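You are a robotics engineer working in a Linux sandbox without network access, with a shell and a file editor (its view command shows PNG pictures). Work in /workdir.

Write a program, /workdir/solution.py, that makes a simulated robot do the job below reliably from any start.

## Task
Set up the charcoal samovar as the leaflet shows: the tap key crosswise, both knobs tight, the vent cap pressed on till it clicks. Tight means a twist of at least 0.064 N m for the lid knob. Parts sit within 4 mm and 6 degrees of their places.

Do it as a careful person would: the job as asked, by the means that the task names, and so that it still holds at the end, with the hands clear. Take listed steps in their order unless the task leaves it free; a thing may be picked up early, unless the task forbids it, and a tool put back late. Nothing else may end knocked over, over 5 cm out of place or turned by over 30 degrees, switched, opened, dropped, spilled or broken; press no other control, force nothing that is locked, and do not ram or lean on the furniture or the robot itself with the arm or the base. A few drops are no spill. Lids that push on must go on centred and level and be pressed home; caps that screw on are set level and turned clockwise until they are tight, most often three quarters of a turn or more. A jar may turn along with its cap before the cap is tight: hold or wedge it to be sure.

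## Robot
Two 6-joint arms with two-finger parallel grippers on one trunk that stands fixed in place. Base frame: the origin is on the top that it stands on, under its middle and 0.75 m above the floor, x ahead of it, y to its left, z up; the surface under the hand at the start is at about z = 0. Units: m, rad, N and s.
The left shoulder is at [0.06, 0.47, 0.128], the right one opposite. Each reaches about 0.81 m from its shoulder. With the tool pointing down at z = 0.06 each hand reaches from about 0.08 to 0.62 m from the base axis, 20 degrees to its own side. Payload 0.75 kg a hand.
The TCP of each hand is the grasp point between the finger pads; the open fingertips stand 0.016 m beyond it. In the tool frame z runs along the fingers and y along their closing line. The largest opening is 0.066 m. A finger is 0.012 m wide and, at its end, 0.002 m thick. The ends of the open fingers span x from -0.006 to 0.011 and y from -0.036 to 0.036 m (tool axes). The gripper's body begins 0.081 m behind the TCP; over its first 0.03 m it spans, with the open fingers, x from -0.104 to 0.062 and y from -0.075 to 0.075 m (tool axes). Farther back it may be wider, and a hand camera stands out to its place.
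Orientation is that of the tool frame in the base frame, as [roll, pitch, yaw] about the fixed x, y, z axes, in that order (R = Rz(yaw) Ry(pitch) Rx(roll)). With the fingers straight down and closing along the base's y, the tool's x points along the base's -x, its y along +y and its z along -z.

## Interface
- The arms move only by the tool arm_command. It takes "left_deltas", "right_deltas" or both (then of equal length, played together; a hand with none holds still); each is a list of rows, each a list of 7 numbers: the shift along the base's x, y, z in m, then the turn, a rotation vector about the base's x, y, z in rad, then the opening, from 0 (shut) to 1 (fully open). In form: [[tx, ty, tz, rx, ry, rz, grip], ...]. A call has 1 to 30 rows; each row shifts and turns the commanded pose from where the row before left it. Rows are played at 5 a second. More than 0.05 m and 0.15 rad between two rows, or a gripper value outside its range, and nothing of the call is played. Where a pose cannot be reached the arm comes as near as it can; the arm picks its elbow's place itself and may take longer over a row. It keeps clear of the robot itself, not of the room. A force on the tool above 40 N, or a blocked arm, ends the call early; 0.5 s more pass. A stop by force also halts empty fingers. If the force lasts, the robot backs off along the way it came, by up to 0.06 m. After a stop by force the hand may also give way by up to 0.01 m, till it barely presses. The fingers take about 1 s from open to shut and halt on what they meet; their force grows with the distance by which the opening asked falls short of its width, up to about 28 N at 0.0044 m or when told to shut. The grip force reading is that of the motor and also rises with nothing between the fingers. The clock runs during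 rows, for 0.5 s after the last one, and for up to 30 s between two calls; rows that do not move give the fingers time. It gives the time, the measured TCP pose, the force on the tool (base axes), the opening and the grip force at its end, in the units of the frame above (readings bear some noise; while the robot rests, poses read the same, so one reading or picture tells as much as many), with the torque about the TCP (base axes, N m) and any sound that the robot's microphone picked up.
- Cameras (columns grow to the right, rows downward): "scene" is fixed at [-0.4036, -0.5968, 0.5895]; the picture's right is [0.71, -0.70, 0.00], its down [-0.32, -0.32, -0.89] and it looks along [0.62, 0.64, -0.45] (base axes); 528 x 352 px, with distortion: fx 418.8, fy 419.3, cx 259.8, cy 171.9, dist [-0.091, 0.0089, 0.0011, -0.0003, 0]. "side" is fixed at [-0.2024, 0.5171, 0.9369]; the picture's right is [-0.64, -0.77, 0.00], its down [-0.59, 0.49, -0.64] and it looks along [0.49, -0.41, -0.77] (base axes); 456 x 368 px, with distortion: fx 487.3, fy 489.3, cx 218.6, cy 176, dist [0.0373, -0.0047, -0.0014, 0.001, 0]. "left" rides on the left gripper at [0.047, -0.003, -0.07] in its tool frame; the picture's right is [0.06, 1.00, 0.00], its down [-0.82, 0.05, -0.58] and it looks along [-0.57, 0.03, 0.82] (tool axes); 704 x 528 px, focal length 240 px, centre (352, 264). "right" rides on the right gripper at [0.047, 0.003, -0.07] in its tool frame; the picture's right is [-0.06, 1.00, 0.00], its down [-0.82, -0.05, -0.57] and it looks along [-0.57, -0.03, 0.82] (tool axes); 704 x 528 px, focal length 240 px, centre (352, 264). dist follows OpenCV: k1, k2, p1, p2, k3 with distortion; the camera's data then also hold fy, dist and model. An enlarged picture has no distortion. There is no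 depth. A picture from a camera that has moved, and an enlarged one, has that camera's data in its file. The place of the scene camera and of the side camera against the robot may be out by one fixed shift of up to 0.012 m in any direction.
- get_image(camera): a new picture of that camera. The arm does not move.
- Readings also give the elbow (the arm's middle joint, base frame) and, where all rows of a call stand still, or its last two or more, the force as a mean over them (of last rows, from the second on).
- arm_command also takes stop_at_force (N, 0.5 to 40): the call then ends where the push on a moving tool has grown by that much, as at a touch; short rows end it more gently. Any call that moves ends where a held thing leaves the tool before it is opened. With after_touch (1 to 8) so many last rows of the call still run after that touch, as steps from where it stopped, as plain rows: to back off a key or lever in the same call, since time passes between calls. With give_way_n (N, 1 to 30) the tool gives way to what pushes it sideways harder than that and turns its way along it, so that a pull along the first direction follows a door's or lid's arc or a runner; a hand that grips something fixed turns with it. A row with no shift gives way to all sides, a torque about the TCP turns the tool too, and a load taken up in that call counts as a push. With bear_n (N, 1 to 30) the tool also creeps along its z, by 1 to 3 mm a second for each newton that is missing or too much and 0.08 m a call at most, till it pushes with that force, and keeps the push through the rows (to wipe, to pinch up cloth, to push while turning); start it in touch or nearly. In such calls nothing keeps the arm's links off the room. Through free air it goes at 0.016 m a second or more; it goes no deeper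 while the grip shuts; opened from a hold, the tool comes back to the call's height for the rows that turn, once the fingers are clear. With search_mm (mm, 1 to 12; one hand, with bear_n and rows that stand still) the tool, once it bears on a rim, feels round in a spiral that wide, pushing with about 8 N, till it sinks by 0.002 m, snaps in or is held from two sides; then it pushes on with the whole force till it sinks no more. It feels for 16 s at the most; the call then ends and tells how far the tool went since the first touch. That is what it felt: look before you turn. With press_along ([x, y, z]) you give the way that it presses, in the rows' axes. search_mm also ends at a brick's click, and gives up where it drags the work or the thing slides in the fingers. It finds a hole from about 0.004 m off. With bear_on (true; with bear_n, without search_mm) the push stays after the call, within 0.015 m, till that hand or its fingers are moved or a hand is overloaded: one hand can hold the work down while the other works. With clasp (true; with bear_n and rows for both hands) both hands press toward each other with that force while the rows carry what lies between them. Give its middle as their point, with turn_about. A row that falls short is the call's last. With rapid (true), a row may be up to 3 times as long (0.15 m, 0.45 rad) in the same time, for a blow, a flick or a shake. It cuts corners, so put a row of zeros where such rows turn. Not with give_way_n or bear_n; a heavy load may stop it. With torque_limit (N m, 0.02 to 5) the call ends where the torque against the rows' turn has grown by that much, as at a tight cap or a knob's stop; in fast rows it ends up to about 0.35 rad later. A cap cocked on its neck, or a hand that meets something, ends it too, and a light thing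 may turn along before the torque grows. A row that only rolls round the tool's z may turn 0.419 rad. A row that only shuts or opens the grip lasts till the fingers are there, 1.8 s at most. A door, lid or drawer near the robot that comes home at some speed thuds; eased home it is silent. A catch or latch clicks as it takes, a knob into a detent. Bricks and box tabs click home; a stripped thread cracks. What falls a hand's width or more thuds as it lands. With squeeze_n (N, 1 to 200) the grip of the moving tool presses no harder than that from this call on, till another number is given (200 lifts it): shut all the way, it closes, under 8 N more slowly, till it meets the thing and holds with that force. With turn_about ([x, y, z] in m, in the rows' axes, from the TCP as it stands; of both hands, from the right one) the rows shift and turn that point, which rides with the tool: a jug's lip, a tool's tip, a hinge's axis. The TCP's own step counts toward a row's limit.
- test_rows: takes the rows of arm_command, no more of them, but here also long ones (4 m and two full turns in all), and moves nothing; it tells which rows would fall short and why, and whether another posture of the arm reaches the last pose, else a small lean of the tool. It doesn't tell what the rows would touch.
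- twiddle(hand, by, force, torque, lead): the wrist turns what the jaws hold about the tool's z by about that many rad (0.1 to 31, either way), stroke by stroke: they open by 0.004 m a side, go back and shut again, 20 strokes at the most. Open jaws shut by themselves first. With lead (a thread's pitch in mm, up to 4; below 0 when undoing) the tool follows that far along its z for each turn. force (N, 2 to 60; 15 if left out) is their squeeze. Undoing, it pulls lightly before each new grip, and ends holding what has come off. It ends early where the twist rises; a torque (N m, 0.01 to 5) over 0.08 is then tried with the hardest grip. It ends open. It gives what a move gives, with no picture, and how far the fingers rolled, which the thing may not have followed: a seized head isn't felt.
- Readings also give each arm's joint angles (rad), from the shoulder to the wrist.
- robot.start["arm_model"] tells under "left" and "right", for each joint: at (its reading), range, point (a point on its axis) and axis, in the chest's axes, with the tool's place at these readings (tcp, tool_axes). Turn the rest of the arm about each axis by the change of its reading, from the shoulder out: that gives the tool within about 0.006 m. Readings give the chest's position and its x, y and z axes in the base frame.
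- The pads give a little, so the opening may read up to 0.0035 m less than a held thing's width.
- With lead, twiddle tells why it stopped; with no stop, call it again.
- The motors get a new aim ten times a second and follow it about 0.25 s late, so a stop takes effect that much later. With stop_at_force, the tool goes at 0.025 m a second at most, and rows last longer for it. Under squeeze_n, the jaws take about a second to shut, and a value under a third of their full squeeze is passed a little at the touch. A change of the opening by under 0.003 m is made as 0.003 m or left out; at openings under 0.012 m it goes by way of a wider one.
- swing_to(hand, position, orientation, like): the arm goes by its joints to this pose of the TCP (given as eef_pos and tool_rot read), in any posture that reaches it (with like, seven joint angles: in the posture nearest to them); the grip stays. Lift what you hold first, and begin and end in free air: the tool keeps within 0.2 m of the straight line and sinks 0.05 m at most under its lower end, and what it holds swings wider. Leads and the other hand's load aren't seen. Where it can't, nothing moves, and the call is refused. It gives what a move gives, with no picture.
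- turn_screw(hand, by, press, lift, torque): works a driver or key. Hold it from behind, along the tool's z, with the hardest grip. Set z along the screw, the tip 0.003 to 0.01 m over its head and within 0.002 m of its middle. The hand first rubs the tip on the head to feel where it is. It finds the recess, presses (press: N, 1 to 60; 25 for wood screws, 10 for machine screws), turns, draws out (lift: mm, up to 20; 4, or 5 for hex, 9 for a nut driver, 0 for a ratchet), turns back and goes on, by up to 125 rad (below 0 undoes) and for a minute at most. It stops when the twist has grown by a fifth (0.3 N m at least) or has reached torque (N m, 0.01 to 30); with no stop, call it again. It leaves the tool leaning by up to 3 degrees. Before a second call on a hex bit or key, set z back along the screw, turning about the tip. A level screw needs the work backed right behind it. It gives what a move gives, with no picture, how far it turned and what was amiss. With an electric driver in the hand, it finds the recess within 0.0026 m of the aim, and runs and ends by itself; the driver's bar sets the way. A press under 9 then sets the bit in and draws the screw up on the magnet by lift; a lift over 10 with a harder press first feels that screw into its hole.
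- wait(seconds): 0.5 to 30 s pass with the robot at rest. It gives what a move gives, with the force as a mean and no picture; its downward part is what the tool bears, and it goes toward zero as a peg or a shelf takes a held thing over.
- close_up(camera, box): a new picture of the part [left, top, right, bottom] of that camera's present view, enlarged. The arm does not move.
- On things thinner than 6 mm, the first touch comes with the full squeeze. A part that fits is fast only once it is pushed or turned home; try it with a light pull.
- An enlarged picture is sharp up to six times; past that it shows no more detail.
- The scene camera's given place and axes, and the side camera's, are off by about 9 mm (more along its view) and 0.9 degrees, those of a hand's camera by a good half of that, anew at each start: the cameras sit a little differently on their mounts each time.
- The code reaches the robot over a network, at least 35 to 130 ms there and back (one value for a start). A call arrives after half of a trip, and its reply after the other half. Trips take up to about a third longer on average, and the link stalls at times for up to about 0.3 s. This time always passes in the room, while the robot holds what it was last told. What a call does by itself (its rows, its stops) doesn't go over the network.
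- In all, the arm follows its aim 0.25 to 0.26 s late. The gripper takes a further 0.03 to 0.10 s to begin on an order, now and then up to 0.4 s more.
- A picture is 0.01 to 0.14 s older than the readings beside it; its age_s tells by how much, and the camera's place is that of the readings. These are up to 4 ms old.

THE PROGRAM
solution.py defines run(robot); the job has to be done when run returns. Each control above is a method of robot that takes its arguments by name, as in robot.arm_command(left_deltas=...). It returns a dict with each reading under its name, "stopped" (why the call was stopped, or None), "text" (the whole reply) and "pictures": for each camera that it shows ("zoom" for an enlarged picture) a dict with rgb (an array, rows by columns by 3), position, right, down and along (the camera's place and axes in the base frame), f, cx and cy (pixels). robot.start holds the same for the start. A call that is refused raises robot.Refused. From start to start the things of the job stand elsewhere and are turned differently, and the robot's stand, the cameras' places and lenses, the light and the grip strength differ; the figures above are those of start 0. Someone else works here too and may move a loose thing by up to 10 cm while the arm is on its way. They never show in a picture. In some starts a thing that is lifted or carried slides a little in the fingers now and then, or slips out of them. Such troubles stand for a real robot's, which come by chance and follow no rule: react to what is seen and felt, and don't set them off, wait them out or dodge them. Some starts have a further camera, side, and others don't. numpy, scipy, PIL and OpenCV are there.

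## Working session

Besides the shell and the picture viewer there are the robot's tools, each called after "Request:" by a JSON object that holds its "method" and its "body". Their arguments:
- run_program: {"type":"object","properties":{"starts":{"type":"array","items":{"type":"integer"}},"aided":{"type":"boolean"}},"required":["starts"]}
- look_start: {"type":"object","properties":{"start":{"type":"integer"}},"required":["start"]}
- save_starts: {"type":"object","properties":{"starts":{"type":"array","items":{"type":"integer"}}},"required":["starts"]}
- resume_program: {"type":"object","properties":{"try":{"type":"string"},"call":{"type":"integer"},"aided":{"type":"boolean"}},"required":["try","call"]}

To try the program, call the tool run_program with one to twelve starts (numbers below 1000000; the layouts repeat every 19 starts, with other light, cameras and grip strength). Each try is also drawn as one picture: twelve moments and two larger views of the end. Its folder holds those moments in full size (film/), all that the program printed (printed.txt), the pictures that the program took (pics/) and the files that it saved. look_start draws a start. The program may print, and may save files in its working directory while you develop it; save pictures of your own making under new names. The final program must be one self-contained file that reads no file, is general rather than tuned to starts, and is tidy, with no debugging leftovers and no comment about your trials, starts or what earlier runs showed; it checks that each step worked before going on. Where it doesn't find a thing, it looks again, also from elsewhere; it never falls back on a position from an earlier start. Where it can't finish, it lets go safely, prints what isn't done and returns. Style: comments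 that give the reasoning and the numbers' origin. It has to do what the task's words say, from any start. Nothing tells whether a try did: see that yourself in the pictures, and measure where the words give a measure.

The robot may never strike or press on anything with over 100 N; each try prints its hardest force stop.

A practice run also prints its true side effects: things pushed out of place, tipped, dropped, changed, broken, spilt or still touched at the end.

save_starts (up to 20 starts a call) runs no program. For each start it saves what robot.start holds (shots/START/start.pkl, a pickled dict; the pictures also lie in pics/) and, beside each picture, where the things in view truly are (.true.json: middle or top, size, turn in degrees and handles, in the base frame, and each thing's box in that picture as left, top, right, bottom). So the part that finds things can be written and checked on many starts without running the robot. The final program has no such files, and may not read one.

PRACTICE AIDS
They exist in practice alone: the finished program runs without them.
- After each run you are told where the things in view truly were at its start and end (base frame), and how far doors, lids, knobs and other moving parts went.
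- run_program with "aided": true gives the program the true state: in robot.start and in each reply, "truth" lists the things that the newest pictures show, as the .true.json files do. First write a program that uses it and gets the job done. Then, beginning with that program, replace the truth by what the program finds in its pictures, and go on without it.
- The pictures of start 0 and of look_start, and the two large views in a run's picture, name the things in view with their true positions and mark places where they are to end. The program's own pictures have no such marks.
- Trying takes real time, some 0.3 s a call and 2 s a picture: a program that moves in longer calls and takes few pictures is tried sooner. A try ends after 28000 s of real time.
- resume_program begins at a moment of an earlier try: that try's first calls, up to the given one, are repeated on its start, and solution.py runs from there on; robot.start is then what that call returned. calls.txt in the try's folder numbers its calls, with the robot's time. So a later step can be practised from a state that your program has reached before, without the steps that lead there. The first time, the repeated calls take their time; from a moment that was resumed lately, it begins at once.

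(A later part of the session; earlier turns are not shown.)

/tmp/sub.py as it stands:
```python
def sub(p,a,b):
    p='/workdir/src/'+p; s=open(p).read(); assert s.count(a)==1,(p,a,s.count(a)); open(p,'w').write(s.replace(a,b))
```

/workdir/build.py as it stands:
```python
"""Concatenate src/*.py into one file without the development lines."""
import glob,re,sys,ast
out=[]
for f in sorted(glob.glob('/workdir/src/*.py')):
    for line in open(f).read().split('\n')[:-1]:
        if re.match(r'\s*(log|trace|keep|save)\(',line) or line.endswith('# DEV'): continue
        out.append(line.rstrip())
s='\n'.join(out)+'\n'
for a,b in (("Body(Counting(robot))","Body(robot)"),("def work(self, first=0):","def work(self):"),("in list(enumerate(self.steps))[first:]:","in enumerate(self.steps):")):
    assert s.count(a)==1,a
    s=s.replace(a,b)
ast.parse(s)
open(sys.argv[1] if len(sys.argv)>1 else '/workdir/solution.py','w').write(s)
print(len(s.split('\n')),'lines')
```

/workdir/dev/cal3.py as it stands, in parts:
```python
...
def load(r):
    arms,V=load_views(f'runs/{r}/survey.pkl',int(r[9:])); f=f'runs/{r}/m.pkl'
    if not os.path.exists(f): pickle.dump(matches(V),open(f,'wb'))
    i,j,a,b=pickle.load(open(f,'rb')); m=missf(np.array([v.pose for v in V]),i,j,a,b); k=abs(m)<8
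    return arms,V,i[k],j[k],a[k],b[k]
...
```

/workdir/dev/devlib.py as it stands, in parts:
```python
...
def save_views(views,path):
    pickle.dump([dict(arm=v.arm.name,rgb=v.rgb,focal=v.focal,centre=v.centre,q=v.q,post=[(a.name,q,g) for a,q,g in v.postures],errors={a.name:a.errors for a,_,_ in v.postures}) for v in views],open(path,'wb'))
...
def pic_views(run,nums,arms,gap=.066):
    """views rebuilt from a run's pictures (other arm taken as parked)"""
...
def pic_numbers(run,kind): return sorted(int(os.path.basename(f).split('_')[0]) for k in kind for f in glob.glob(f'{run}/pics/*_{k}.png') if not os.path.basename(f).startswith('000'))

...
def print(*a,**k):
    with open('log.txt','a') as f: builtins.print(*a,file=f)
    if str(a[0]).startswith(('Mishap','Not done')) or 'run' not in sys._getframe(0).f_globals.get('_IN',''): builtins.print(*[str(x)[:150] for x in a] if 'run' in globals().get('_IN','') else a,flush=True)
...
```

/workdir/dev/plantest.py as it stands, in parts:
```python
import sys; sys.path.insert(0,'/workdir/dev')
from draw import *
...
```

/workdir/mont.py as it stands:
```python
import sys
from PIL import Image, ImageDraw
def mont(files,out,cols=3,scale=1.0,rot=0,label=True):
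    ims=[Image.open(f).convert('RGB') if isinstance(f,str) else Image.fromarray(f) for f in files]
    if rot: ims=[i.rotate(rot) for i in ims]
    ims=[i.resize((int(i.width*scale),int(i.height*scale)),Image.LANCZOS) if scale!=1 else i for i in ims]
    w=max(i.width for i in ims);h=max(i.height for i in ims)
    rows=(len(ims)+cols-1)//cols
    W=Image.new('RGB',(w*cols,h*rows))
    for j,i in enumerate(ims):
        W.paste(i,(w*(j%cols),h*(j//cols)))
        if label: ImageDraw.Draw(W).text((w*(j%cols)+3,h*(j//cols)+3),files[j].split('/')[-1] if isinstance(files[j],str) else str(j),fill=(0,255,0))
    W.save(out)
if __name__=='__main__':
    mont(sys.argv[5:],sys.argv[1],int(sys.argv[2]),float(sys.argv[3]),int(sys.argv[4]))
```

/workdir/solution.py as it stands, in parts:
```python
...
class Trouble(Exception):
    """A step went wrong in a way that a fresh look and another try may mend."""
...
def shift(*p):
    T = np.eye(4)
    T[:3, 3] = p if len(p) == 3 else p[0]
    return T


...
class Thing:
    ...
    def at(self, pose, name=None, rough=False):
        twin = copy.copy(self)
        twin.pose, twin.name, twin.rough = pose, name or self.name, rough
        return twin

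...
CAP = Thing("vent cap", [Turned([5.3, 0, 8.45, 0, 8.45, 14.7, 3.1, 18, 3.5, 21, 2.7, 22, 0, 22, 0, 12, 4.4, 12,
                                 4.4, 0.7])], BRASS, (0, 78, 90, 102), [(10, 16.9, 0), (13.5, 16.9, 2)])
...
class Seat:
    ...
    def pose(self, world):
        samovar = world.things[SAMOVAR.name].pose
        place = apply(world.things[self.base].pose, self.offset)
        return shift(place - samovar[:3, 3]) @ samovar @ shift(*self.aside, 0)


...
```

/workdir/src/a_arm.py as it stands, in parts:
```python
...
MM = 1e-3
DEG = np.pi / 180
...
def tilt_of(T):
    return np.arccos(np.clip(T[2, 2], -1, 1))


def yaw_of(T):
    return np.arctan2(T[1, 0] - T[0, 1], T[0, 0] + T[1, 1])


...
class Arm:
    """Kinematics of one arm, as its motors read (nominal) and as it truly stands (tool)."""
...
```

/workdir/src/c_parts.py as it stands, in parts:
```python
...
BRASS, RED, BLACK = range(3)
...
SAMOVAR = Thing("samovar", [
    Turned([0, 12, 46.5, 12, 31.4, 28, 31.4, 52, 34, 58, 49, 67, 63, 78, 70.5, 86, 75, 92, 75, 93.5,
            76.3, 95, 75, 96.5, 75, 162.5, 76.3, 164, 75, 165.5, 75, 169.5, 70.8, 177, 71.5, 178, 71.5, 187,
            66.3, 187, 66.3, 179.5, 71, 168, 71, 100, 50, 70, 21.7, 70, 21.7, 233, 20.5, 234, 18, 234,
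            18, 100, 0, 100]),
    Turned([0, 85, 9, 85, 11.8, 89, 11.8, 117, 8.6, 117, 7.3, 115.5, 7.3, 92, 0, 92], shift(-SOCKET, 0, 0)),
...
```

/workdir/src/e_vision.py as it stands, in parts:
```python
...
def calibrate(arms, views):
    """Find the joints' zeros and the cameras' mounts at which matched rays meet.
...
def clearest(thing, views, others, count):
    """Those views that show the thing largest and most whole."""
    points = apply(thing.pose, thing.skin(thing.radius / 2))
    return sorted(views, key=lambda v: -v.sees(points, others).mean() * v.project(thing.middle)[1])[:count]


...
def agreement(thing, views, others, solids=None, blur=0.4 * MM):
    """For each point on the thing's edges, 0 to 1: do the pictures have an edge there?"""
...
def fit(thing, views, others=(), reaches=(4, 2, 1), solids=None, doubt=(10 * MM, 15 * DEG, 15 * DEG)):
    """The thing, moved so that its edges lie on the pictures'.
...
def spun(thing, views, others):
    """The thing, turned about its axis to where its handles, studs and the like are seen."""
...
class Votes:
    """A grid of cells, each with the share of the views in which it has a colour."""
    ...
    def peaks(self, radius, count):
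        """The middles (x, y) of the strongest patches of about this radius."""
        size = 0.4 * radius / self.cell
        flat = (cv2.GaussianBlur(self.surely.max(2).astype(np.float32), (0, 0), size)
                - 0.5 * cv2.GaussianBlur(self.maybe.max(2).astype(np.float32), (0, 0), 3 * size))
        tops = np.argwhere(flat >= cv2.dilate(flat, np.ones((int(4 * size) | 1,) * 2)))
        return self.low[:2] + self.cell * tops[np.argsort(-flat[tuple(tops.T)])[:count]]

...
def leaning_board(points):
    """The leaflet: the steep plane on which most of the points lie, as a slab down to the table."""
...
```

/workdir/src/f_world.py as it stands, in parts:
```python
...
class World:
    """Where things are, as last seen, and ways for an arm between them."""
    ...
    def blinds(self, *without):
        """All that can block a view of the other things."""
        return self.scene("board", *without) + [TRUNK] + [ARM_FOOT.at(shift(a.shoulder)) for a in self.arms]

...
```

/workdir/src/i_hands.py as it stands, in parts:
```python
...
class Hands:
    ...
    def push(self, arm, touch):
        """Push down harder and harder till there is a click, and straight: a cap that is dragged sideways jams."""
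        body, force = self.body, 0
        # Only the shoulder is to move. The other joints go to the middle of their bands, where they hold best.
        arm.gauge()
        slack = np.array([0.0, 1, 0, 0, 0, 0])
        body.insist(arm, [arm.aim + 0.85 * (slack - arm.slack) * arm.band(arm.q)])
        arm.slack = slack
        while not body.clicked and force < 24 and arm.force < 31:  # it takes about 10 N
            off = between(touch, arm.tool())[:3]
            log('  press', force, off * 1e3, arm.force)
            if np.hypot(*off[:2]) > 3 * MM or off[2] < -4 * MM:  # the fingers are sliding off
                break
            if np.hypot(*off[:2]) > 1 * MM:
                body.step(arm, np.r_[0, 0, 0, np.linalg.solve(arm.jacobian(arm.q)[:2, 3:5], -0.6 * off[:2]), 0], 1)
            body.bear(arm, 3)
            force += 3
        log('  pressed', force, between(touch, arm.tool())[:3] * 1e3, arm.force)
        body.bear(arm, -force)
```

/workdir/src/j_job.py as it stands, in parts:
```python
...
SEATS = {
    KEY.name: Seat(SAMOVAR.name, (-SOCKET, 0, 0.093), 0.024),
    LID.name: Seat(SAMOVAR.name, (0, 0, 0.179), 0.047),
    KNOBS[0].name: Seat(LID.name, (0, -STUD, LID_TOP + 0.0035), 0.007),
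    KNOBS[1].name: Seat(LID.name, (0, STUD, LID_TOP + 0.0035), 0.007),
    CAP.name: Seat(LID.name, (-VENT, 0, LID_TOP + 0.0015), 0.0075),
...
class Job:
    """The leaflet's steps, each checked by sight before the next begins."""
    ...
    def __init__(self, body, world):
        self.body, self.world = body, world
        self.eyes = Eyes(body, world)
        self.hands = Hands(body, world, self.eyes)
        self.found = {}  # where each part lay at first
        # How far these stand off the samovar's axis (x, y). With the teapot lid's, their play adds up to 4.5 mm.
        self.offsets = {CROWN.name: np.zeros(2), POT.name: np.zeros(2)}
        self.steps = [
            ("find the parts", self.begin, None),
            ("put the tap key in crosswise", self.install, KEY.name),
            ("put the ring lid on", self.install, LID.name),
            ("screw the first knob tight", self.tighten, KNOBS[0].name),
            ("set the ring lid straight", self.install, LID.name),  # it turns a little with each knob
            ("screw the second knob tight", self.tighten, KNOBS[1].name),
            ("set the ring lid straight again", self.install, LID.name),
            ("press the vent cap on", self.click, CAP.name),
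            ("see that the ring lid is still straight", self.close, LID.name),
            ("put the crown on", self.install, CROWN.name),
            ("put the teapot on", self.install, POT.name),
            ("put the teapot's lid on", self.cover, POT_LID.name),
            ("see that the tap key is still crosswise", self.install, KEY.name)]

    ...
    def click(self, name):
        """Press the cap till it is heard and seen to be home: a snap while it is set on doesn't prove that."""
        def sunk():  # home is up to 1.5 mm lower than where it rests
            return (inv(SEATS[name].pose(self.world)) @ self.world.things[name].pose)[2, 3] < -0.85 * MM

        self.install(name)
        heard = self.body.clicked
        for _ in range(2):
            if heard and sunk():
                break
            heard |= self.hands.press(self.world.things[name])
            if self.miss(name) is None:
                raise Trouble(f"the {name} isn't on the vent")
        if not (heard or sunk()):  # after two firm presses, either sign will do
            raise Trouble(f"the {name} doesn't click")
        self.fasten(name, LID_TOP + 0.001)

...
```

```bash
cd /workdir; python3 - <<'E'
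import sys; sys.path.insert(0,'/tmp')
from sub import sub
sub('i_hands.py','''        while not body.clicked and force < 24 and arm.force < 31:  # it takes about 10 N
''','''        # It takes about 10 N, and it can sound before it is home, so the push goes on to 15 N at least.
        while force < (15 if body.clicked else 24) and arm.force < 31:
''')
sub('j_job.py','''"""Press the cap till it is heard and seen to be home: a snap while it is set on doesn't prove that."""''','''"""Press the cap till it is both heard and seen to be home."""''')
E
python3 build.py; python3 /tmp/lint.py solution.py; cp solution.py /tmp/sol_v6.py; rm -rf /tmp/src_bak12; cp -r src /tmp/src_bak12
grep -n "def press" -A42 solution.py; grep -n "def click" -A18 solution.py
cat > /tmp/clicktest.py <<'E'
# the step's logic against scripted presses: (snap while set on, height then, [(snap, height) per press])
import sys; sys.path.insert(0,'/workdir')
import solution as S, numpy as np, types
def trial(first,z0,presses):
    w=types.SimpleNamespace(things={'samovar':S.SAMOVAR,'ring lid':S.LID})
    def put(z): w.things['vent cap']=S.CAP.at(S.SEATS['vent cap'].pose(w)@S.shift(0,0,z*1e-3))
    put(z0); n=[0]
    def press(c):
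        s,z=presses[n[0]]; n[0]+=1; put(z); return s
    j=types.SimpleNamespace(world=w,body=types.SimpleNamespace(clicked=first),hands=types.SimpleNamespace(press=press),install=lambda n:None,miss=lambda n:np.eye(4),fasten=lambda *a:None)
    try: S.Job.click(j,'vent cap'); r='done'
    except S.Trouble as e: r=str(e)
    print(first,z0,presses,'->',n[0],'presses,',r)
trial(True,-1.5,[]); trial(True,-.1,[(False,-1.3)]); trial(False,-.2,[(True,-1.3)]); trial(False,-.2,[(True,0),(False,-1.3)]); trial(False,-.2,[(False,0),(False,0)])
E
python3 /tmp/clicktest.py
```

```text
2202 lines
unused in search {'score'}
unused in edges {'eye'}
unused in __init__ {'sums'}
undefined set()
long []
1960:    def press(self, cap):
1961-        """Press the cap, which stands on the vent, with the shut fingertips till it clicks. Tells if it did."""
1962-        body = self.body
1963-        with self.steadied(cap) as arm:
1964-            body.clicked = False
1965-            q = self.hover(arm, cap, 0.022 + 0.016, plumb(arm, cap.middle)[5])
1966-            touch = arm.tool(q) @ shift(-2.5 * MM, 0, 0)
1967-            body.grip(arm, 0)
1968-            for _ in range(3):
1969-                body.glide(arm, shift(3 * MM * UP) @ touch)
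1970-                body.settle(arm, shift(3 * MM * UP) @ touch)
1971-                body.glide(arm, touch)
1972-                self.push(arm, touch)
1973-                if body.clicked:
1974-                    break
1975-        return body.clicked
1976-
1977-    def push(self, arm, touch):
1978-        """Push down harder and harder till there is a click, and straight: a cap that is dragged sideways jams."""
1979-        body, force = self.body, 0
1980-        # Only the shoulder is to move. The other joints go to the middle of their bands, where they hold best.
1981-        arm.gauge()
1982-        slack = np.array([0.0, 1, 0, 0, 0, 0])
1983-        body.insist(arm, [arm.aim + 0.85 * (slack - arm.slack) * arm.band(arm.q)])
1984-        arm.slack = slack
1985-        # It takes about 10 N, and it can sound before it is home, so the push goes on to 15 N at least.
1986-        while force < (15 if body.clicked else 24) and arm.force < 31:
1987-            off = between(touch, arm.tool())[:3]
1988-            if np.hypot(*off[:2]) > 3 * MM or off[2] < -4 * MM:  # the fingers are sliding off
1989-                break
1990-            if np.hypot(*off[:2]) > 1 * MM:
1991-                body.step(arm, np.r_[0, 0, 0, np.linalg.solve(arm.jacobian(arm.q)[:2, 3:5], -0.6 * off[:2]), 0], 1)
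1992-            body.bear(arm, 3)
1993-            force += 3
1994-        body.bear(arm, -force)
1995-
1996-
1997-# ---------------------------------------------------------------- the job
1998-
1999-KNOBS = [KNOB.at(np.eye(4), "first knob"), KNOB.at(np.eye(4), "second knob")]
2000-LID_TOP = 0.011
2001-
2002-# Where each part rests when it is merely set down. A knob then stands 3.5 mm over the lid.
2139:    def click(self, name):
2140-        """Press the cap till it is both heard and seen to be home."""
2141-        def sunk():  # home is up to 1.5 mm lower than where it rests
2142-            return (inv(SEATS[name].pose(self.world)) @ self.world.things[name].pose)[2, 3] < -0.85 * MM
2143-
2144-        self.install(name)
2145-        heard = self.body.clicked
2146-        for _ in range(2):
2147-            if heard and sunk():
2148-                break
2149-            heard |= self.hands.press(self.world.things[name])
2150-            if self.miss(name) is None:
2151-                raise Trouble(f"the {name} isn't on the vent")
2152-        if not (heard or sunk()):  # after two firm presses, either sign will do
2153-            raise Trouble(f"the {name} doesn't click")
2154-        self.fasten(name, LID_TOP + 0.001)
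2155-
2156-    def close(self, name):
2157-        """From now on the lid is one with the samovar: with its knobs it is the better landmark from above."""
True -1.5 [] -> 0 presses, done
True -0.1 [(False, -1.3)] -> 1 presses, done
False -0.2 [(True, -1.3)] -> 1 presses, done
False -0.2 [(True, 0), (False, -1.3)] -> 2 presses, done
False -0.2 [(False, 0), (False, 0)] -> 2 presses, the vent cap doesn't click
```

```bash
cd /workdir; python3 - <<'E'
import sys; sys.path.insert(0,'/tmp')
from sub import sub
sub('j_job.py','''            raise Trouble(f"the {name} doesn't click")
''','''            raise Trouble(f"the {name} doesn't click")
        if not sunk():
            print(f"Unsure: the {name} has clicked, but doesn't look any lower")
''')
E
python3 build.py; python3 /tmp/lint.py solution.py; cp solution.py /tmp/sol_v6.py; echo "trial(True,0,[(False,0),(False,0)])" >> /tmp/clicktest.py; python3 /tmp/clicktest.py
```

```text
2204 lines
unused in search {'score'}
unused in edges {'eye'}
unused in __init__ {'sums'}
undefined set()
long []
True -1.5 [] -> 0 presses, done
True -0.1 [(False, -1.3)] -> 1 presses, done
False -0.2 [(True, -1.3)] -> 1 presses, done
False -0.2 [(True, 0), (False, -1.3)] -> 2 presses, done
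False -0.2 [(False, 0), (False, 0)] -> 2 presses, the vent cap doesn't click
Unsure: the vent cap has clicked, but doesn't look any lower
True 0 [(False, 0), (False, 0)] -> 2 presses, done
```

Request:
{"method": "run_program", "body": {"starts": [520,521,522,523,524,525,526,527,528,529], "aided": false}}

```text
start 520: the program ran to its end; ended at 2722 s after 1589 calls; force stops 0; side effects: none; picture: runs/059_start520/film.png
truly, at the start (base frame, m): tap key middle [0.223, 0.175, 0.039], turned -54.0 degrees; ring lid middle [0.343, 0.27, 0.023], turned -7.0 degrees; samovar crown middle [0.162, 0.318, 0.028], turned -153.0 degrees; small teapot middle [0.309, -0.235, 0.046], turned -114.0 degrees; small teapot lid middle [0.171, -0.225, 0.024], turned 8.0 degrees; lid knob middle [0.165, -0.07, 0.024], turned -90.0 degrees; lid knob middle [0.053, -0.151, 0.013], turned 5.0 degrees; steam vent cap middle [0.225, -0.1, 0.019], turned -90.0 degrees; charcoal samovar middle [0.269, 0.025, 0.125], turned -90.0 degrees; tea board middle [0.275, 0.025, 0.017], turned -90.0 degrees; charcoal samovar leaflet middle [0.539, 0.295, 0.133], turned -90.0 degrees
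truly, at the end (base frame, m): tap key middle [0.191, 0.027, 0.131], turned -90.0 degrees; ring lid middle [0.311, 0.027, 0.202], turned -91.0 degrees; samovar crown middle [0.31, 0.025, 0.236], turned 90.0 degrees; small teapot middle [0.31, 0.024, 0.286], turned -89.0 degrees; small teapot lid middle [0.31, 0.024, 0.332], turned -81.0 degrees; lid knob middle [0.312, 0.081, 0.214], turned -42.0 degrees; lid knob middle [0.31, -0.027, 0.214], turned -56.0 degrees; steam vent cap middle [0.259, 0.029, 0.209], turned -76.0 degrees; charcoal samovar leaflet middle [0.539, 0.295, 0.133], turned -90.0 degrees
Done: find the parts
Done: put the tap key in crosswise
Done: put the ring lid on
Done: screw the first knob tight
Done: set the ring lid straight
Done: screw the second knob tight
Done: set the ring lid straight again
Done: press the vent cap on
Done: see that the ring lid is still straight
Done: put the crown on
Done: put the teapot on
Done: put the teapot's lid on
Done: see that the tap key is still crosswise

start 521: the program ran to its end; ended at 3146 s after 1794 calls; force stops 0; side effects: none; picture: runs/059_start521/film.png
truly, at the start (base frame, m): tap key middle [0.078, -0.206, 0.01], turned 35.0 degrees; ring lid middle [0.351, 0.254, 0.023], turned 175.0 degrees; samovar crown middle [0.178, 0.279, 0.028], turned -104.0 degrees; small teapot middle [0.395, -0.287, 0.046], turned 129.0 degrees; small teapot lid middle [0.243, -0.299, 0.024], turned -123.0 degrees; lid knob middle [0.129, -0.17, 0.02], turned 72.0 degrees; lid knob middle [0.245, -0.203, 0.021], turned -5.0 degrees; steam vent cap middle [0.13, -0.135, 0.016], turned -60.0 degrees; charcoal samovar middle [0.269, -0.025, 0.125], turned -90.0 degrees; charcoal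 samovar leaflet middle [0.547, 0.228, 0.133], turned -90.0 degrees; tea board middle [0.275, -0.025, 0.017], turned -90.0 degrees
truly, at the end (base frame, m): tap key middle [0.191, -0.025, 0.131], turned -89.0 degrees; ring lid middle [0.311, -0.027, 0.202], turned -91.0 degrees; samovar crown middle [0.311, -0.026, 0.236], turned -178.0 degrees; small teapot middle [0.312, -0.027, 0.286], turned -91.0 degrees; small teapot lid middle [0.312, -0.025, 0.332], turned 16.0 degrees; lid knob middle [0.312, 0.027, 0.214], turned 156.0 degrees; lid knob middle [0.31, -0.081, 0.214], turned -63.0 degrees; steam vent cap middle [0.259, -0.025, 0.21], turned 159.0 degrees; scrap tray middle [0.035, 0.645, 0.014], turned -90.0 degrees; charcoal samovar leaflet middle [0.547, 0.228, 0.133], turned -90.0 degrees
Done: find the parts
Done: put the tap key in crosswise
Done: put the ring lid on
Done: screw the first knob tight
Done: set the ring lid straight
Done: screw the second knob tight
Done: set the ring lid straight again
Unsure: the vent cap has clicked, but doesn't look any lower
Done: press the vent cap on
Done: see that the ring lid is still straight
Done: put the crown on
Mishap: the left arm was stopped: it fell short
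Done: put the teapot on
Done: put the teapot's lid on
Done: see that the tap key is still crosswise

start 522: the program ran to its end; ended at 3446 s after 2150 calls; force stops 4, the hardest at 40 N; side effects: none; picture: runs/059_start522/film.png
truly, at the start (base frame, m): tap key middle [0.196, 0.184, 0.039], turned -14.0 degrees; ring lid middle [0.344, 0.329, 0.023], turned -84.0 degrees; samovar crown middle [0.112, 0.3, 0.025], turned -111.0 degrees; small teapot middle [0.365, -0.191, 0.046], turned 40.0 degrees; small teapot lid middle [0.129, -0.249, 0.024], turned -88.0 degrees; lid knob middle [0.127, 0.165, 0.02], turned -46.0 degrees; lid knob middle [0.094, -0.106, 0.013], turned -48.0 degrees; steam vent cap middle [0.112, -0.015, 0.011], turned 154.0 degrees; charcoal samovar middle [0.269, 0.025, 0.125], turned -90.0 degrees; tea board middle [0.275, 0.025, 0.017], turned -90.0 degrees; charcoal samovar leaflet middle [0.54, 0.325, 0.133], turned -90.0 degrees
truly, at the end (base frame, m): tap key middle [0.194, 0.031, 0.131], turned 91.0 degrees; ring lid middle [0.315, 0.035, 0.202], turned -89.0 degrees; samovar crown middle [0.11, 0.304, 0.024], turned -107.0 degrees; small teapot middle [0.368, -0.185, 0.046], turned 40.0 degrees; small teapot lid middle [0.132, -0.244, 0.024], turned -87.0 degrees; lid knob middle [0.314, 0.089, 0.214], turned 99.0 degrees; lid knob middle [0.316, -0.019, 0.214], turned 162.0 degrees; steam vent cap middle [0.262, 0.034, 0.21], turned 67.0 degrees; charcoal samovar leaflet middle [0.54, 0.325, 0.133], turned -90.0 degrees
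Done: find the parts
Done: put the tap key in crosswise
Done: put the ring lid on
Done: screw the first knob tight
Done: set the ring lid straight
Done: screw the second knob tight
Done: set the ring lid straight again
Mishap: the left arm was stopped: stopped in row 3 (left hand): the force on the tool passed its limit at 40 N (the readings are from after the stop); the commanded pose is now the measured one
Mishap: the left arm was stopped: stopped in row 3 (left hand): the force on the tool passed its limit at 40 N (the readings are from after the stop); the commanded pose is now the measured one
Mishap: the vent cap doesn't click
Mishap: the vent cap doesn't click
Mishap: the left arm was stopped: stopped in row 3 (left hand): the force on the tool passed its limit at 40 N (the readings are from after the stop); the commanded pose is now the measured one
Mishap: the left arm was stopped: stopped in row 3 (left hand): the force on the tool passed its limit at 40 N (the readings are from after the stop); the commanded pose is now the measured one
Not done: press the vent cap on; see that the ring lid is still straight; put the crown on; put the teapot on; put the teapot's lid on; see that the tap key is still crosswise

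start 523: the program ran to its end; ended at 3463 s after 2053 calls; force stops 0; side effects: none; picture: runs/059_start523/film.png
truly, at the start (base frame, m): tap key middle [0.268, 0.235, 0.039], turned 150.0 degrees; ring lid middle [0.385, 0.297, 0.023], turned -90.0 degrees; samovar crown middle [0.187, 0.385, 0.025], turned -122.0 degrees; small teapot middle [0.459, -0.138, 0.046], turned -173.0 degrees; small teapot lid middle [0.288, -0.185, 0.024], turned -173.0 degrees; lid knob middle [0.169, -0.024, 0.015], turned 169.0 degrees; lid knob middle [0.2, -0.111, 0.021], turned 45.0 degrees; steam vent cap middle [0.249, -0.127, 0.017], turned 147.0 degrees; charcoal samovar middle [0.319, 0.075, 0.125], turned -90.0 degrees; tea board middle [0.325, 0.075, 0.017], turned -90.0 degrees; charcoal samovar leaflet middle [0.596, 0.398, 0.133], turned -90.0 degrees
truly, at the end (base frame, m): tap key middle [0.242, 0.079, 0.131], turned -89.0 degrees; ring lid middle [0.363, 0.08, 0.202], turned -90.0 degrees; samovar crown middle [0.362, 0.08, 0.236], turned 91.0 degrees; small teapot middle [0.362, 0.08, 0.286], turned -88.0 degrees; small teapot lid middle [0.362, 0.081, 0.332], turned -126.0 degrees; lid knob middle [0.363, 0.134, 0.214], turned 66.0 degrees; lid knob middle [0.362, 0.026, 0.214], turned -64.0 degrees; steam vent cap middle [0.311, 0.08, 0.209], turned -126.0 degrees; charcoal samovar middle [0.321, 0.079, 0.125], turned -90.0 degrees; charcoal samovar leaflet middle [0.596, 0.398, 0.133], turned -90.0 degrees
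Done: find the parts
Done: put the tap key in crosswise
Done: put the ring lid on
Done: screw the first knob tight
Done: set the ring lid straight
Done: screw the second knob tight
Done: set the ring lid straight again
Done: press the vent cap on
Done: see that the ring lid is still straight
Done: put the crown on
Mishap: the right arm has no clear way
Mishap: the right arm was stopped: stopped in row 5 (right hand): the held thing left the tool; the commanded pose is now the measured one
Done: put the teapot on
Done: put the teapot's lid on
Done: see that the tap key is still crosswise

start 524: the program ran to its end; ended at 2884 s after 1665 calls; force stops 0; side effects: none; picture: runs/059_start524/film.png
truly, at the start (base frame, m): tap key middle [0.239, 0.189, 0.039], turned -23.0 degrees; ring lid middle [0.385, 0.247, 0.023], turned -90.0 degrees; samovar crown middle [0.215, 0.347, 0.025], turned 12.0 degrees; small teapot middle [0.454, -0.236, 0.046], turned 49.0 degrees; small teapot lid middle [0.186, -0.281, 0.024], turned 179.0 degrees; lid knob middle [0.271, -0.134, 0.021], turned 6.0 degrees; lid knob middle [0.066, -0.167, 0.013], turned -177.0 degrees; steam vent cap middle [0.221, -0.112, 0.017], turned -96.0 degrees; charcoal samovar middle [0.319, 0.025, 0.125], turned -90.0 degrees; tea board middle [0.325, 0.025, 0.017], turned -90.0 degrees; charcoal samovar leaflet middle [0.591, 0.331, 0.133], turned -90.0 degrees
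truly, at the end (base frame, m): tap key middle [0.242, 0.025, 0.131], turned 90.0 degrees; ring lid middle [0.361, 0.025, 0.202], turned -88.0 degrees; samovar crown middle [0.362, 0.024, 0.236], turned -152.0 degrees; small teapot middle [0.361, 0.024, 0.286], turned -91.0 degrees; small teapot lid middle [0.36, 0.023, 0.332], turned 89.0 degrees; lid knob middle [0.359, 0.079, 0.214], turned 103.0 degrees; lid knob middle [0.362, -0.029, 0.214], turned 134.0 degrees; steam vent cap middle [0.309, 0.023, 0.209], turned 146.0 degrees; charcoal samovar leaflet middle [0.591, 0.331, 0.133], turned -90.0 degrees; scrap tray middle [0.085, 0.695, 0.014], turned -90.0 degrees
Done: find the parts
Done: put the tap key in crosswise
Done: put the ring lid on
Mishap: the first knob isn't between the fingers
Done: screw the first knob tight
Done: set the ring lid straight
Done: screw the second knob tight
Done: set the ring lid straight again
Done: press the vent cap on
Done: see that the ring lid is still straight
Done: put the crown on
Done: put the teapot on
Done: put the teapot's lid on
Done: see that the tap key is still crosswise

start 525: the program ran to its end; ended at 2916 s after 1695 calls; force stops 0; side effects: none; picture: runs/059_start525/film.png
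truly, at the start (base frame, m): tap key middle [0.247, 0.218, 0.018], turned -25.0 degrees; ring lid middle [0.407, 0.284, 0.023], turned -90.0 degrees; samovar crown middle [0.195, 0.345, 0.025], turned 114.0 degrees; small teapot middle [0.497, -0.188, 0.042], turned 30.0 degrees; small teapot lid middle [0.244, -0.248, 0.024], turned 134.0 degrees; lid knob middle [0.285, -0.178, 0.02], turned 119.0 degrees; lid knob middle [0.102, 0.048, 0.013], turned 159.0 degrees; steam vent cap middle [0.193, 0.169, 0.016], turned 3.0 degrees; charcoal samovar middle [0.319, 0.025, 0.125], turned -90.0 degrees; tea board middle [0.325, 0.025, 0.017], turned -90.0 degrees; charcoal samovar leaflet middle [0.59, 0.325, 0.133], turned -90.0 degrees
truly, at the end (base frame, m): tap key middle [0.242, 0.026, 0.131], turned -89.0 degrees; ring lid middle [0.363, 0.026, 0.202], turned -90.0 degrees; samovar crown middle [0.362, 0.026, 0.236], turned 42.0 degrees; small teapot middle [0.362, 0.024, 0.286], turned -90.0 degrees; small teapot lid middle [0.361, 0.024, 0.332], turned 179.0 degrees; lid knob middle [0.362, -0.028, 0.214], turned -101.0 degrees; lid knob middle [0.363, 0.08, 0.214], turned 114.0 degrees; steam vent cap middle [0.311, 0.027, 0.209], turned -171.0 degrees; charcoal samovar leaflet middle [0.59, 0.325, 0.133], turned -90.0 degrees; scrap tray middle [0.085, 0.695, 0.014], turned -90.0 degrees
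Done: find the parts
Done: put the tap key in crosswise
Mishap: the left arm was stopped: stopped in row 5 (left hand): the held thing left the tool; the commanded pose is now the measured one
Done: put the ring lid on
Done: screw the first knob tight
Done: set the ring lid straight
Done: screw the second knob tight
Done: set the ring lid straight again
Done: press the vent cap on
Done: see that the ring lid is still straight
Done: put the crown on
Done: put the teapot on
Done: put the teapot's lid on
Done: see that the tap key is still crosswise

start 526: the program ran to its end; ended at 2807 s after 1601 calls; force stops 0; side effects: none; picture: runs/059_start526/film.png
truly, at the start (base frame, m): tap key middle [0.241, 0.199, 0.039], turned 43.0 degrees; ring lid middle [0.347, 0.34, 0.022], turned -113.0 degrees; samovar crown middle [0.178, 0.267, 0.028], turned 81.0 degrees; small teapot middle [0.401, -0.248, 0.046], turned -10.0 degrees; small teapot lid middle [0.235, -0.273, 0.024], turned 127.0 degrees; lid knob middle [0.177, 0.148, 0.021], turned 95.0 degrees; lid knob middle [0.295, -0.155, 0.021], turned 30.0 degrees; steam vent cap middle [0.249, -0.151, 0.017], turned 4.0 degrees; charcoal samovar middle [0.319, 0.025, 0.125], turned -90.0 degrees; tea board middle [0.325, 0.025, 0.017], turned -90.0 degrees; charcoal samovar leaflet middle [0.59, 0.325, 0.133], turned -90.0 degrees
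truly, at the end (base frame, m): tap key middle [0.243, 0.026, 0.131], turned -91.0 degrees; ring lid middle [0.363, 0.026, 0.202], turned -88.0 degrees; samovar crown middle [0.363, 0.027, 0.236], turned -130.0 degrees; small teapot middle [0.362, 0.027, 0.286], turned -91.0 degrees; small teapot lid middle [0.362, 0.027, 0.332], turned 173.0 degrees; lid knob middle [0.361, 0.08, 0.214], turned 131.0 degrees; lid knob middle [0.366, -0.028, 0.214], turned -72.0 degrees; steam vent cap middle [0.311, 0.023, 0.209], turned 152.0 degrees; scrap tray middle [0.085, 0.695, 0.014], turned -90.0 degrees; charcoal samovar leaflet middle [0.59, 0.325, 0.133], turned -90.0 degrees
Done: find the parts
Done: put the tap key in crosswise
Done: put the ring lid on
Mishap: the right arm was stopped: it fell short
Done: screw the first knob tight
Done: set the ring lid straight
Done: screw the second knob tight
Done: set the ring lid straight again
Done: press the vent cap on
Done: see that the ring lid is still straight
Done: put the crown on
Done: put the teapot on
Done: put the teapot's lid on
Done: see that the tap key is still crosswise

start 527: the program ran to its end; ended at 2906 s after 1754 calls; force stops 0; side effects: none; picture: runs/059_start527/film.png
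truly, at the start (base frame, m): tap key middle [0.189, 0.236, 0.039], turned 28.0 degrees; ring lid middle [0.385, 0.297, 0.023], turned -90.0 degrees; samovar crown middle [0.248, 0.327, 0.028], turned -19.0 degrees; small teapot middle [0.37, -0.194, 0.046], turned -90.0 degrees; small teapot lid middle [0.256, -0.243, 0.022], turned -33.0 degrees; lid knob middle [0.209, -0.069, 0.021], turned -59.0 degrees; lid knob middle [0.169, 0.089, 0.014], turned -132.0 degrees; steam vent cap middle [0.253, -0.114, 0.017], turned 23.0 degrees; charcoal samovar middle [0.319, 0.075, 0.125], turned -90.0 degrees; charcoal samovar leaflet middle [0.59, 0.375, 0.133], turned -90.0 degrees; tea board middle [0.325, 0.075, 0.017], turned -90.0 degrees
truly, at the end (base frame, m): tap key middle [0.243, 0.076, 0.131], turned -91.0 degrees; ring lid middle [0.362, 0.076, 0.202], turned -87.0 degrees; samovar crown middle [0.362, 0.077, 0.236], turned -95.0 degrees; small teapot middle [0.361, 0.075, 0.286], turned -89.0 degrees; small teapot lid middle [0.361, 0.075, 0.332], turned 88.0 degrees; lid knob middle [0.364, 0.022, 0.214], turned -107.0 degrees; lid knob middle [0.36, 0.13, 0.214], turned 36.0 degrees; steam vent cap middle [0.31, 0.074, 0.209], turned -154.0 degrees; charcoal samovar leaflet middle [0.59, 0.375, 0.133], turned -90.0 degrees; charcoal samovar middle [0.321, 0.077, 0.125], turned -89.0 degrees
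Done: find the parts
Done: put the tap key in crosswise
Done: put the ring lid on
Done: screw the first knob tight
Done: set the ring lid straight
Done: screw the second knob tight
Done: set the ring lid straight again
Done: press the vent cap on
Done: see that the ring lid is still straight
Done: put the crown on
Done: put the teapot on
Done: put the teapot's lid on
Done: see that the tap key is still crosswise

start 528: the program ran to its end; ended at 829 s after 556 calls; force stops 0; side effects: none; picture: runs/059_start528/film.png
truly, at the start (base frame, m): tap key middle [0.18, 0.176, 0.041], turned 18.0 degrees; ring lid middle [0.296, 0.316, 0.023], turned -34.0 degrees; samovar crown middle [0.127, 0.257, 0.028], turned 162.0 degrees; small teapot middle [0.385, -0.19, 0.046], turned -111.0 degrees; small teapot lid middle [0.209, -0.226, 0.024], turned -117.0 degrees; lid knob middle [0.054, -0.03, 0.012], turned 66.0 degrees; lid knob middle [0.2, -0.129, 0.021], turned 14.0 degrees; steam vent cap middle [0.236, -0.111, 0.017], turned -82.0 degrees; charcoal samovar middle [0.269, 0.025, 0.125], turned -90.0 degrees; tea board middle [0.275, 0.025, 0.017], turned -90.0 degrees; charcoal samovar leaflet middle [0.54, 0.325, 0.133], turned -90.0 degrees
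truly, at the end (base frame, m): tap key middle [0.18, 0.176, 0.041], turned 18.0 degrees; ring lid middle [0.296, 0.316, 0.023], turned -34.0 degrees; samovar crown middle [0.127, 0.257, 0.028], turned 162.0 degrees; small teapot middle [0.385, -0.19, 0.046], turned -111.0 degrees; small teapot lid middle [0.209, -0.226, 0.024], turned -117.0 degrees; lid knob middle [0.054, -0.03, 0.012], turned 66.0 degrees; lid knob middle [0.2, -0.129, 0.021], turned 14.0 degrees; steam vent cap middle [0.236, -0.111, 0.017], turned -82.0 degrees; charcoal samovar leaflet middle [0.54, 0.325, 0.133], turned -90.0 degrees
Mishap: the samovar isn't to be seen
Mishap: the samovar isn't to be seen
Mishap: the samovar isn't to be seen
Mishap: the samovar isn't to be seen
Mishap: the samovar isn't to be seen
Mishap: the samovar isn't to be seen
Not done: find the parts; put the tap key in crosswise; put the ring lid on; screw the first knob tight; set the ring lid straight; screw the second knob tight; set the ring lid straight again; press the vent cap on; see that the ring lid is still straight; put the crown on; put the teapot on; put the teapot's lid on; see that the tap key is still crosswise

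start 529: the program ran to its end; ended at 3941 s after 2465 calls; force stops 1, the hardest at 40 N; side effects: none; picture: runs/059_start529/film.png
truly, at the start (base frame, m): tap key middle [0.18, 0.1, 0.041], turned -90.0 degrees; ring lid middle [0.33, 0.259, 0.023], turned -116.0 degrees; samovar crown middle [0.127, 0.27, 0.025], turned -115.0 degrees; small teapot middle [0.316, -0.315, 0.046], turned -58.0 degrees; small teapot lid middle [0.15, -0.267, 0.024], turned -111.0 degrees; lid knob middle [0.165, -0.12, 0.024], turned -90.0 degrees; lid knob middle [0.094, 0.048, 0.013], turned -165.0 degrees; steam vent cap middle [0.217, -0.193, 0.016], turned -39.0 degrees; charcoal samovar middle [0.269, -0.025, 0.125], turned -90.0 degrees; tea board middle [0.275, -0.025, 0.017], turned -90.0 degrees; charcoal samovar leaflet middle [0.542, 0.291, 0.133], turned -90.0 degrees
truly, at the end (base frame, m): tap key middle [0.194, -0.033, 0.131], turned -93.0 degrees; ring lid middle [0.313, -0.039, 0.202], turned -93.0 degrees; samovar crown middle [0.126, 0.27, 0.024], turned -117.0 degrees; small teapot middle [0.317, -0.324, 0.046], turned -58.0 degrees; small teapot lid middle [0.151, -0.275, 0.024], turned -111.0 degrees; lid knob middle [0.31, -0.093, 0.214], turned 164.0 degrees; lid knob middle [0.316, 0.015, 0.214], turned -101.0 degrees; steam vent cap middle [0.261, -0.036, 0.21], turned 151.0 degrees; charcoal samovar leaflet middle [0.542, 0.291, 0.133], turned -90.0 degrees; scrap tray middle [0.035, 0.645, 0.014], turned -90.0 degrees
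Done: find the parts
Done: put the tap key in crosswise
Done: put the ring lid on
Done: screw the first knob tight
Done: set the ring lid straight
Done: screw the second knob tight
Done: set the ring lid straight again
Mishap: the right arm was stopped: stopped in row 3 (right hand): the force on the tool passed its limit at 40 N (the readings are from after the stop); the commanded pose is now the measured one
Mishap: the vent cap doesn't click
Mishap: the vent cap doesn't click
Mishap: the vent cap doesn't click
Mishap: the vent cap doesn't click
Mishap: the vent cap doesn't click
Not done: press the vent cap on; see that the ring lid is still straight; put the crown on; put the teapot on; put the teapot's lid on; see that the tap key is still crosswise
```

```bash
cd /workdir; sed -n 70,100p dev/devlib.py; ls runs/059_start528/pics | sort -n | head -64 | tr '\n' ' '; ls runs/059_start528/pics | wc -l; python3 mont.py v/a.png 7 0.38 0 $(ls runs/059_start528/pics/*.png | sort -V | grep -E "left|right" | sed -n 3,30p)
```

```text
    for n in nums:
        f=(glob.glob(f'{run}/pics/{n:03d}_*.png')+glob.glob(f'{run}/pics/{n}_*.png'))[0]; d=json.load(open(f[:-3]+'json')); d=d.get('camera',d) if isinstance(d.get('camera'),dict) else d
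        p=dict(d,rgb=np.array(Image.open(f).convert('RGB'))); C=np.eye(4); C[:3]=np.transpose([p[k] for k in("right","down","along","position")])
        name=[x for x in('left','right') if x in os.path.basename(f) or x==d.get('of') or x==d.get('camera') or x in str(d.get('name',''))]
        best=None
        for a in arms:
            if name and a.name not in name: continue
            z=copy.copy(a); z.errors=np.zeros(17); z.low=z.low-.19; z.high=z.high+.06; q=z.solve(C@inv(Arm.CAMERA[a.name]))
            if np.isfinite(q).all() and (best is None or np.linalg.norm(a.shoulder-C[:3,3])<np.linalg.norm(best[0].shoulder-C[:3,3])): best=(a,q)
        a,q=best; o=arms[a is arms[0]]; a.q=q; a.gap=gap; o.q=Eyes.REST*o.mirror; out.append(View(a,o,p))
    return out
def pic_numbers(run,kind): return sorted(int(os.path.basename(f).split('_')[0]) for k in kind for f in glob.glob(f'{run}/pics/*_{k}.png') if not os.path.basename(f).startswith('000'))

def captruth(b):
    if 'truth' not in b.reply: return ''
    T=b.robot.get_image(camera='scene')['truth']
    return [(t['name'][-3:],[round(x*1e3) for x in t['centre']],t['tilt']) for t in T if t['name'] in('steam vent cap','charcoal samovar')]

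LOGFILE=1
import builtins
def print(*a,**k):
    with open('log.txt','a') as f: builtins.print(*a,file=f)
    if str(a[0]).startswith(('Mishap','Not done')) or 'run' not in sys._getframe(0).f_globals.get('_IN',''): builtins.print(*[str(x)[:150] for x in a] if 'run' in globals().get('_IN','') else a,flush=True)
_run=run
def run(robot):
    globals()['_IN']='run'; _run(robot)
def _shift(self,T): self.pose=T@self.pose; self.eye=self.pose[:3,3]
View.shift=_shift
000_left.json 000_left.png 000_right.json 000_right.png 000_scene.json 000_scene.png 000_side.json 000_side.png 008_left.json 008_left.png 012_left.json 012_left.png 015_left.json 015_left.png 019_left.json 019_left.png 022_left.json 022_left.png 026_left.json 026_left.png 032_left.json 032_left.png 035_left.json 035_left.png 039_left.json 039_left.png 043_left.json 043_left.png 046_left.json 046_left.png 050_left.json 050_left.png 053_left.json 053_left.png 057_left.json 057_left.png 063_right.json 063_right.png 067_right.json 067_right.png 070_right.json 070_right.png 074_right.json 074_right.png 077_right.json 077_right.png 081_right.json 081_right.png 087_right.json 087_right.png 090_right.json 090_right.png 094_right.json 094_right.png 097_right.json 097_right.png 101_right.json 101_right.png 104_right.json 104_right.png 108_right.json 108_right.png 111_right.json 111_right.png 344
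```

View /workdir/v/a.png

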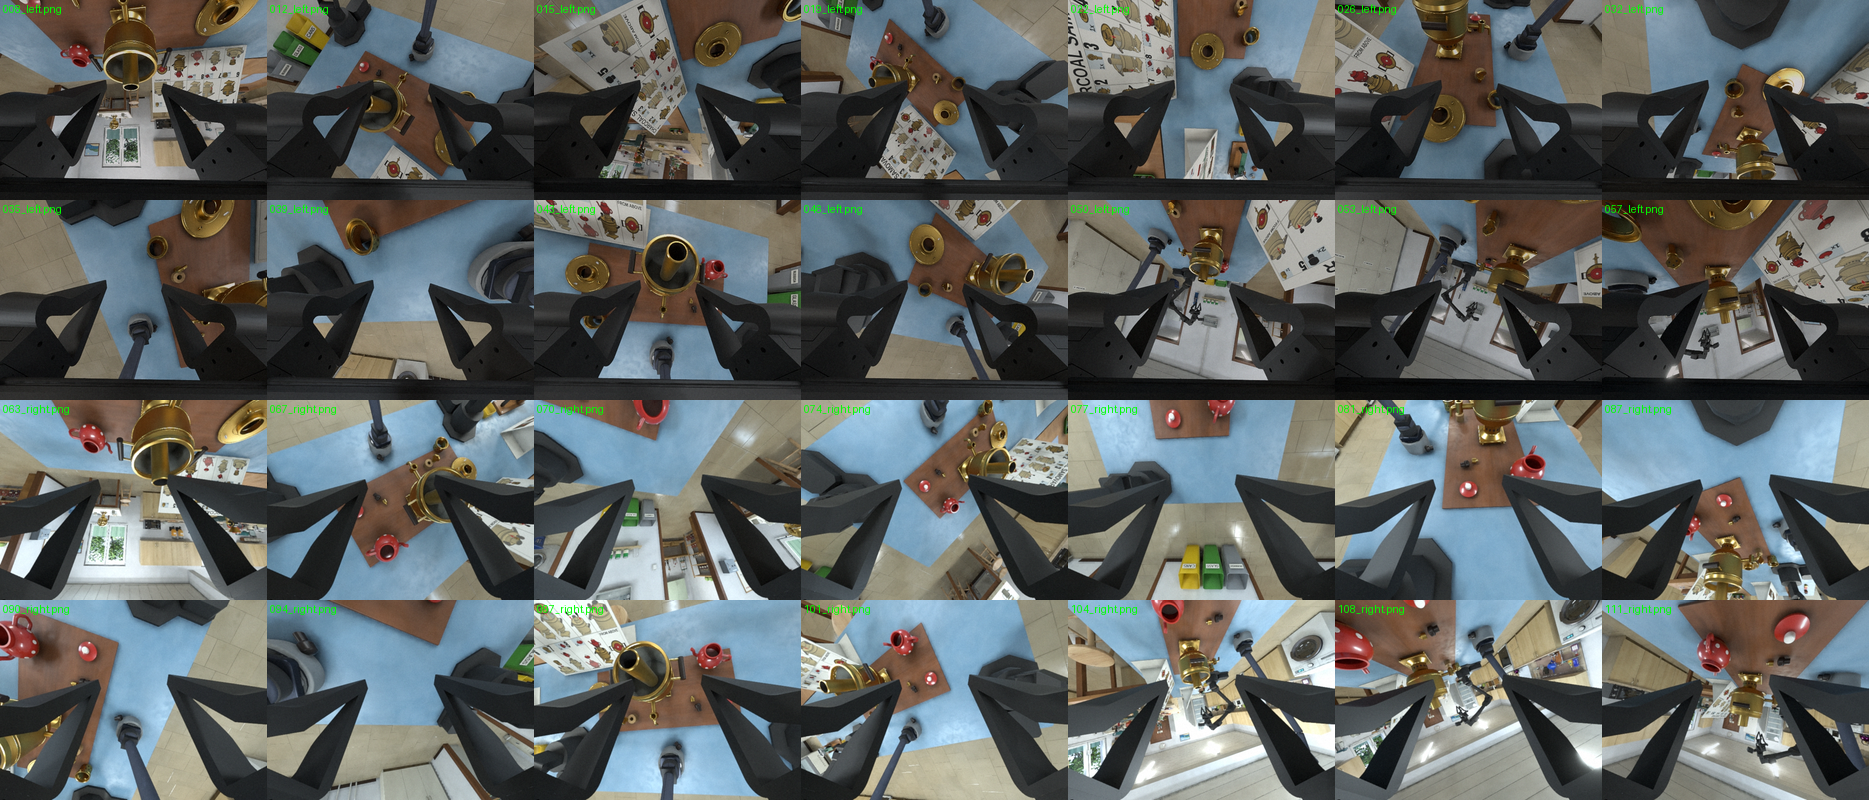

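```bash
cd /tmp/scr; cat > /tmp/d528.py <<'E'
import sys; sys.path.insert(0,'/workdir/dev')
from devlib import *
import devlib
R='/workdir/runs/059_start528'
st=pickle.load(open(f'/workdir/shots/{528%19}/start.pkl','rb')); arms=[Arm(n,st) for n in('left','right')]
nums=pic_numbers(R,('left','right'))[:28]
views=pic_views(R,nums,arms)
t=time.time(); pts=calibrate(arms,views); print('cal',len(pts),time.time()-t)
for a in arms: print(a.name,a.errors[:6]/DEG,a.errors[6:9]*1e3,a.errors[9:12]/DEG,a.errors[12:15]*1e3,'cast',a.cast)
w=World(arms); lf=leaning_board(pts); w.things={'leaflet':lf} if lf else {}
print('leaflet',lf and (np.vstack(lf.solids[0].ends).min(0),np.vstack(lf.solids[0].ends).max(0)))
others=w.blinds('samovar')
P=Votes(views,BRASS,others,(0,-.4,.1),(.6,.4,.26),.008).peaks(.075,3); print('peaks',P*1e3)
for place in (P[0],(.3105,.025)):
    s=SAMOVAR.at(shift(*place,.008)); vs=clearest(s,views,others,8); print([views.index(v) for v in vs])
    s=fit(s,vs,others,(25,18,12,8,5,3),s.solids[:1],(15*MM,DEG,DEG)); print('fit',s.pose[:3,3]*1e3)
    s=spun(s,vs[:5],others); print('spun',s.pose[:3,3]*1e3,yaw_of(s.pose)/DEG,tilt_of(s.pose)/DEG,agreement(s,vs,others,blur=.8*MM).mean(),np.array([agreement(s,[v],others,blur=.8*MM).mean() for v in vs]))
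save_views(views,'/tmp/scr/v528.pkl')
E
timeout 100 python3 /tmp/d528.py
```

```text
cal 1537 3.888496160507202
left [ 0.75  0.71 -0.14 -3.2  -0.41  0.66] [  5.62  -1.54 -14.88] [-0.11  0.24  0.01] [0.   1.19 0.16] cast [-0. -0. -0.]
right [-0.67 -0.08 -0.11  1.23  1.12 -1.17] [-8.01 -0.76  2.93] [-0.18  0.27 -0.01] [-0.   -1.19 -0.16] cast [-0.05  0.01  0.04]
leaflet (array([0.44, 0.09, 0.  ]), array([0.65, 0.54, 0.26]))
peaks [[ 280.   -8.]
 [ 368.  392.]
 [ 384. -400.]]
[0, 14, 23, 9, 15, 20, 1, 19]
fit [283.82  -0.19  12.71]
spun [283.16  -1.03  13.88] -104.36157883416486 2.2305352880882885 0.23271611362618053 [0.24 0.27 0.19 0.26 0.23 0.27 0.2  0.16]
[9, 0, 14, 23, 5, 20, 11, 15]
fit [309.14  22.95   7.07]
spun [308.9   23.16   6.94] -0.3061225778486178 0.2151126225088691 0.4741334811902018 [0.47 0.52 0.55 0.46 0.52 0.43 0.42 0.44]
```

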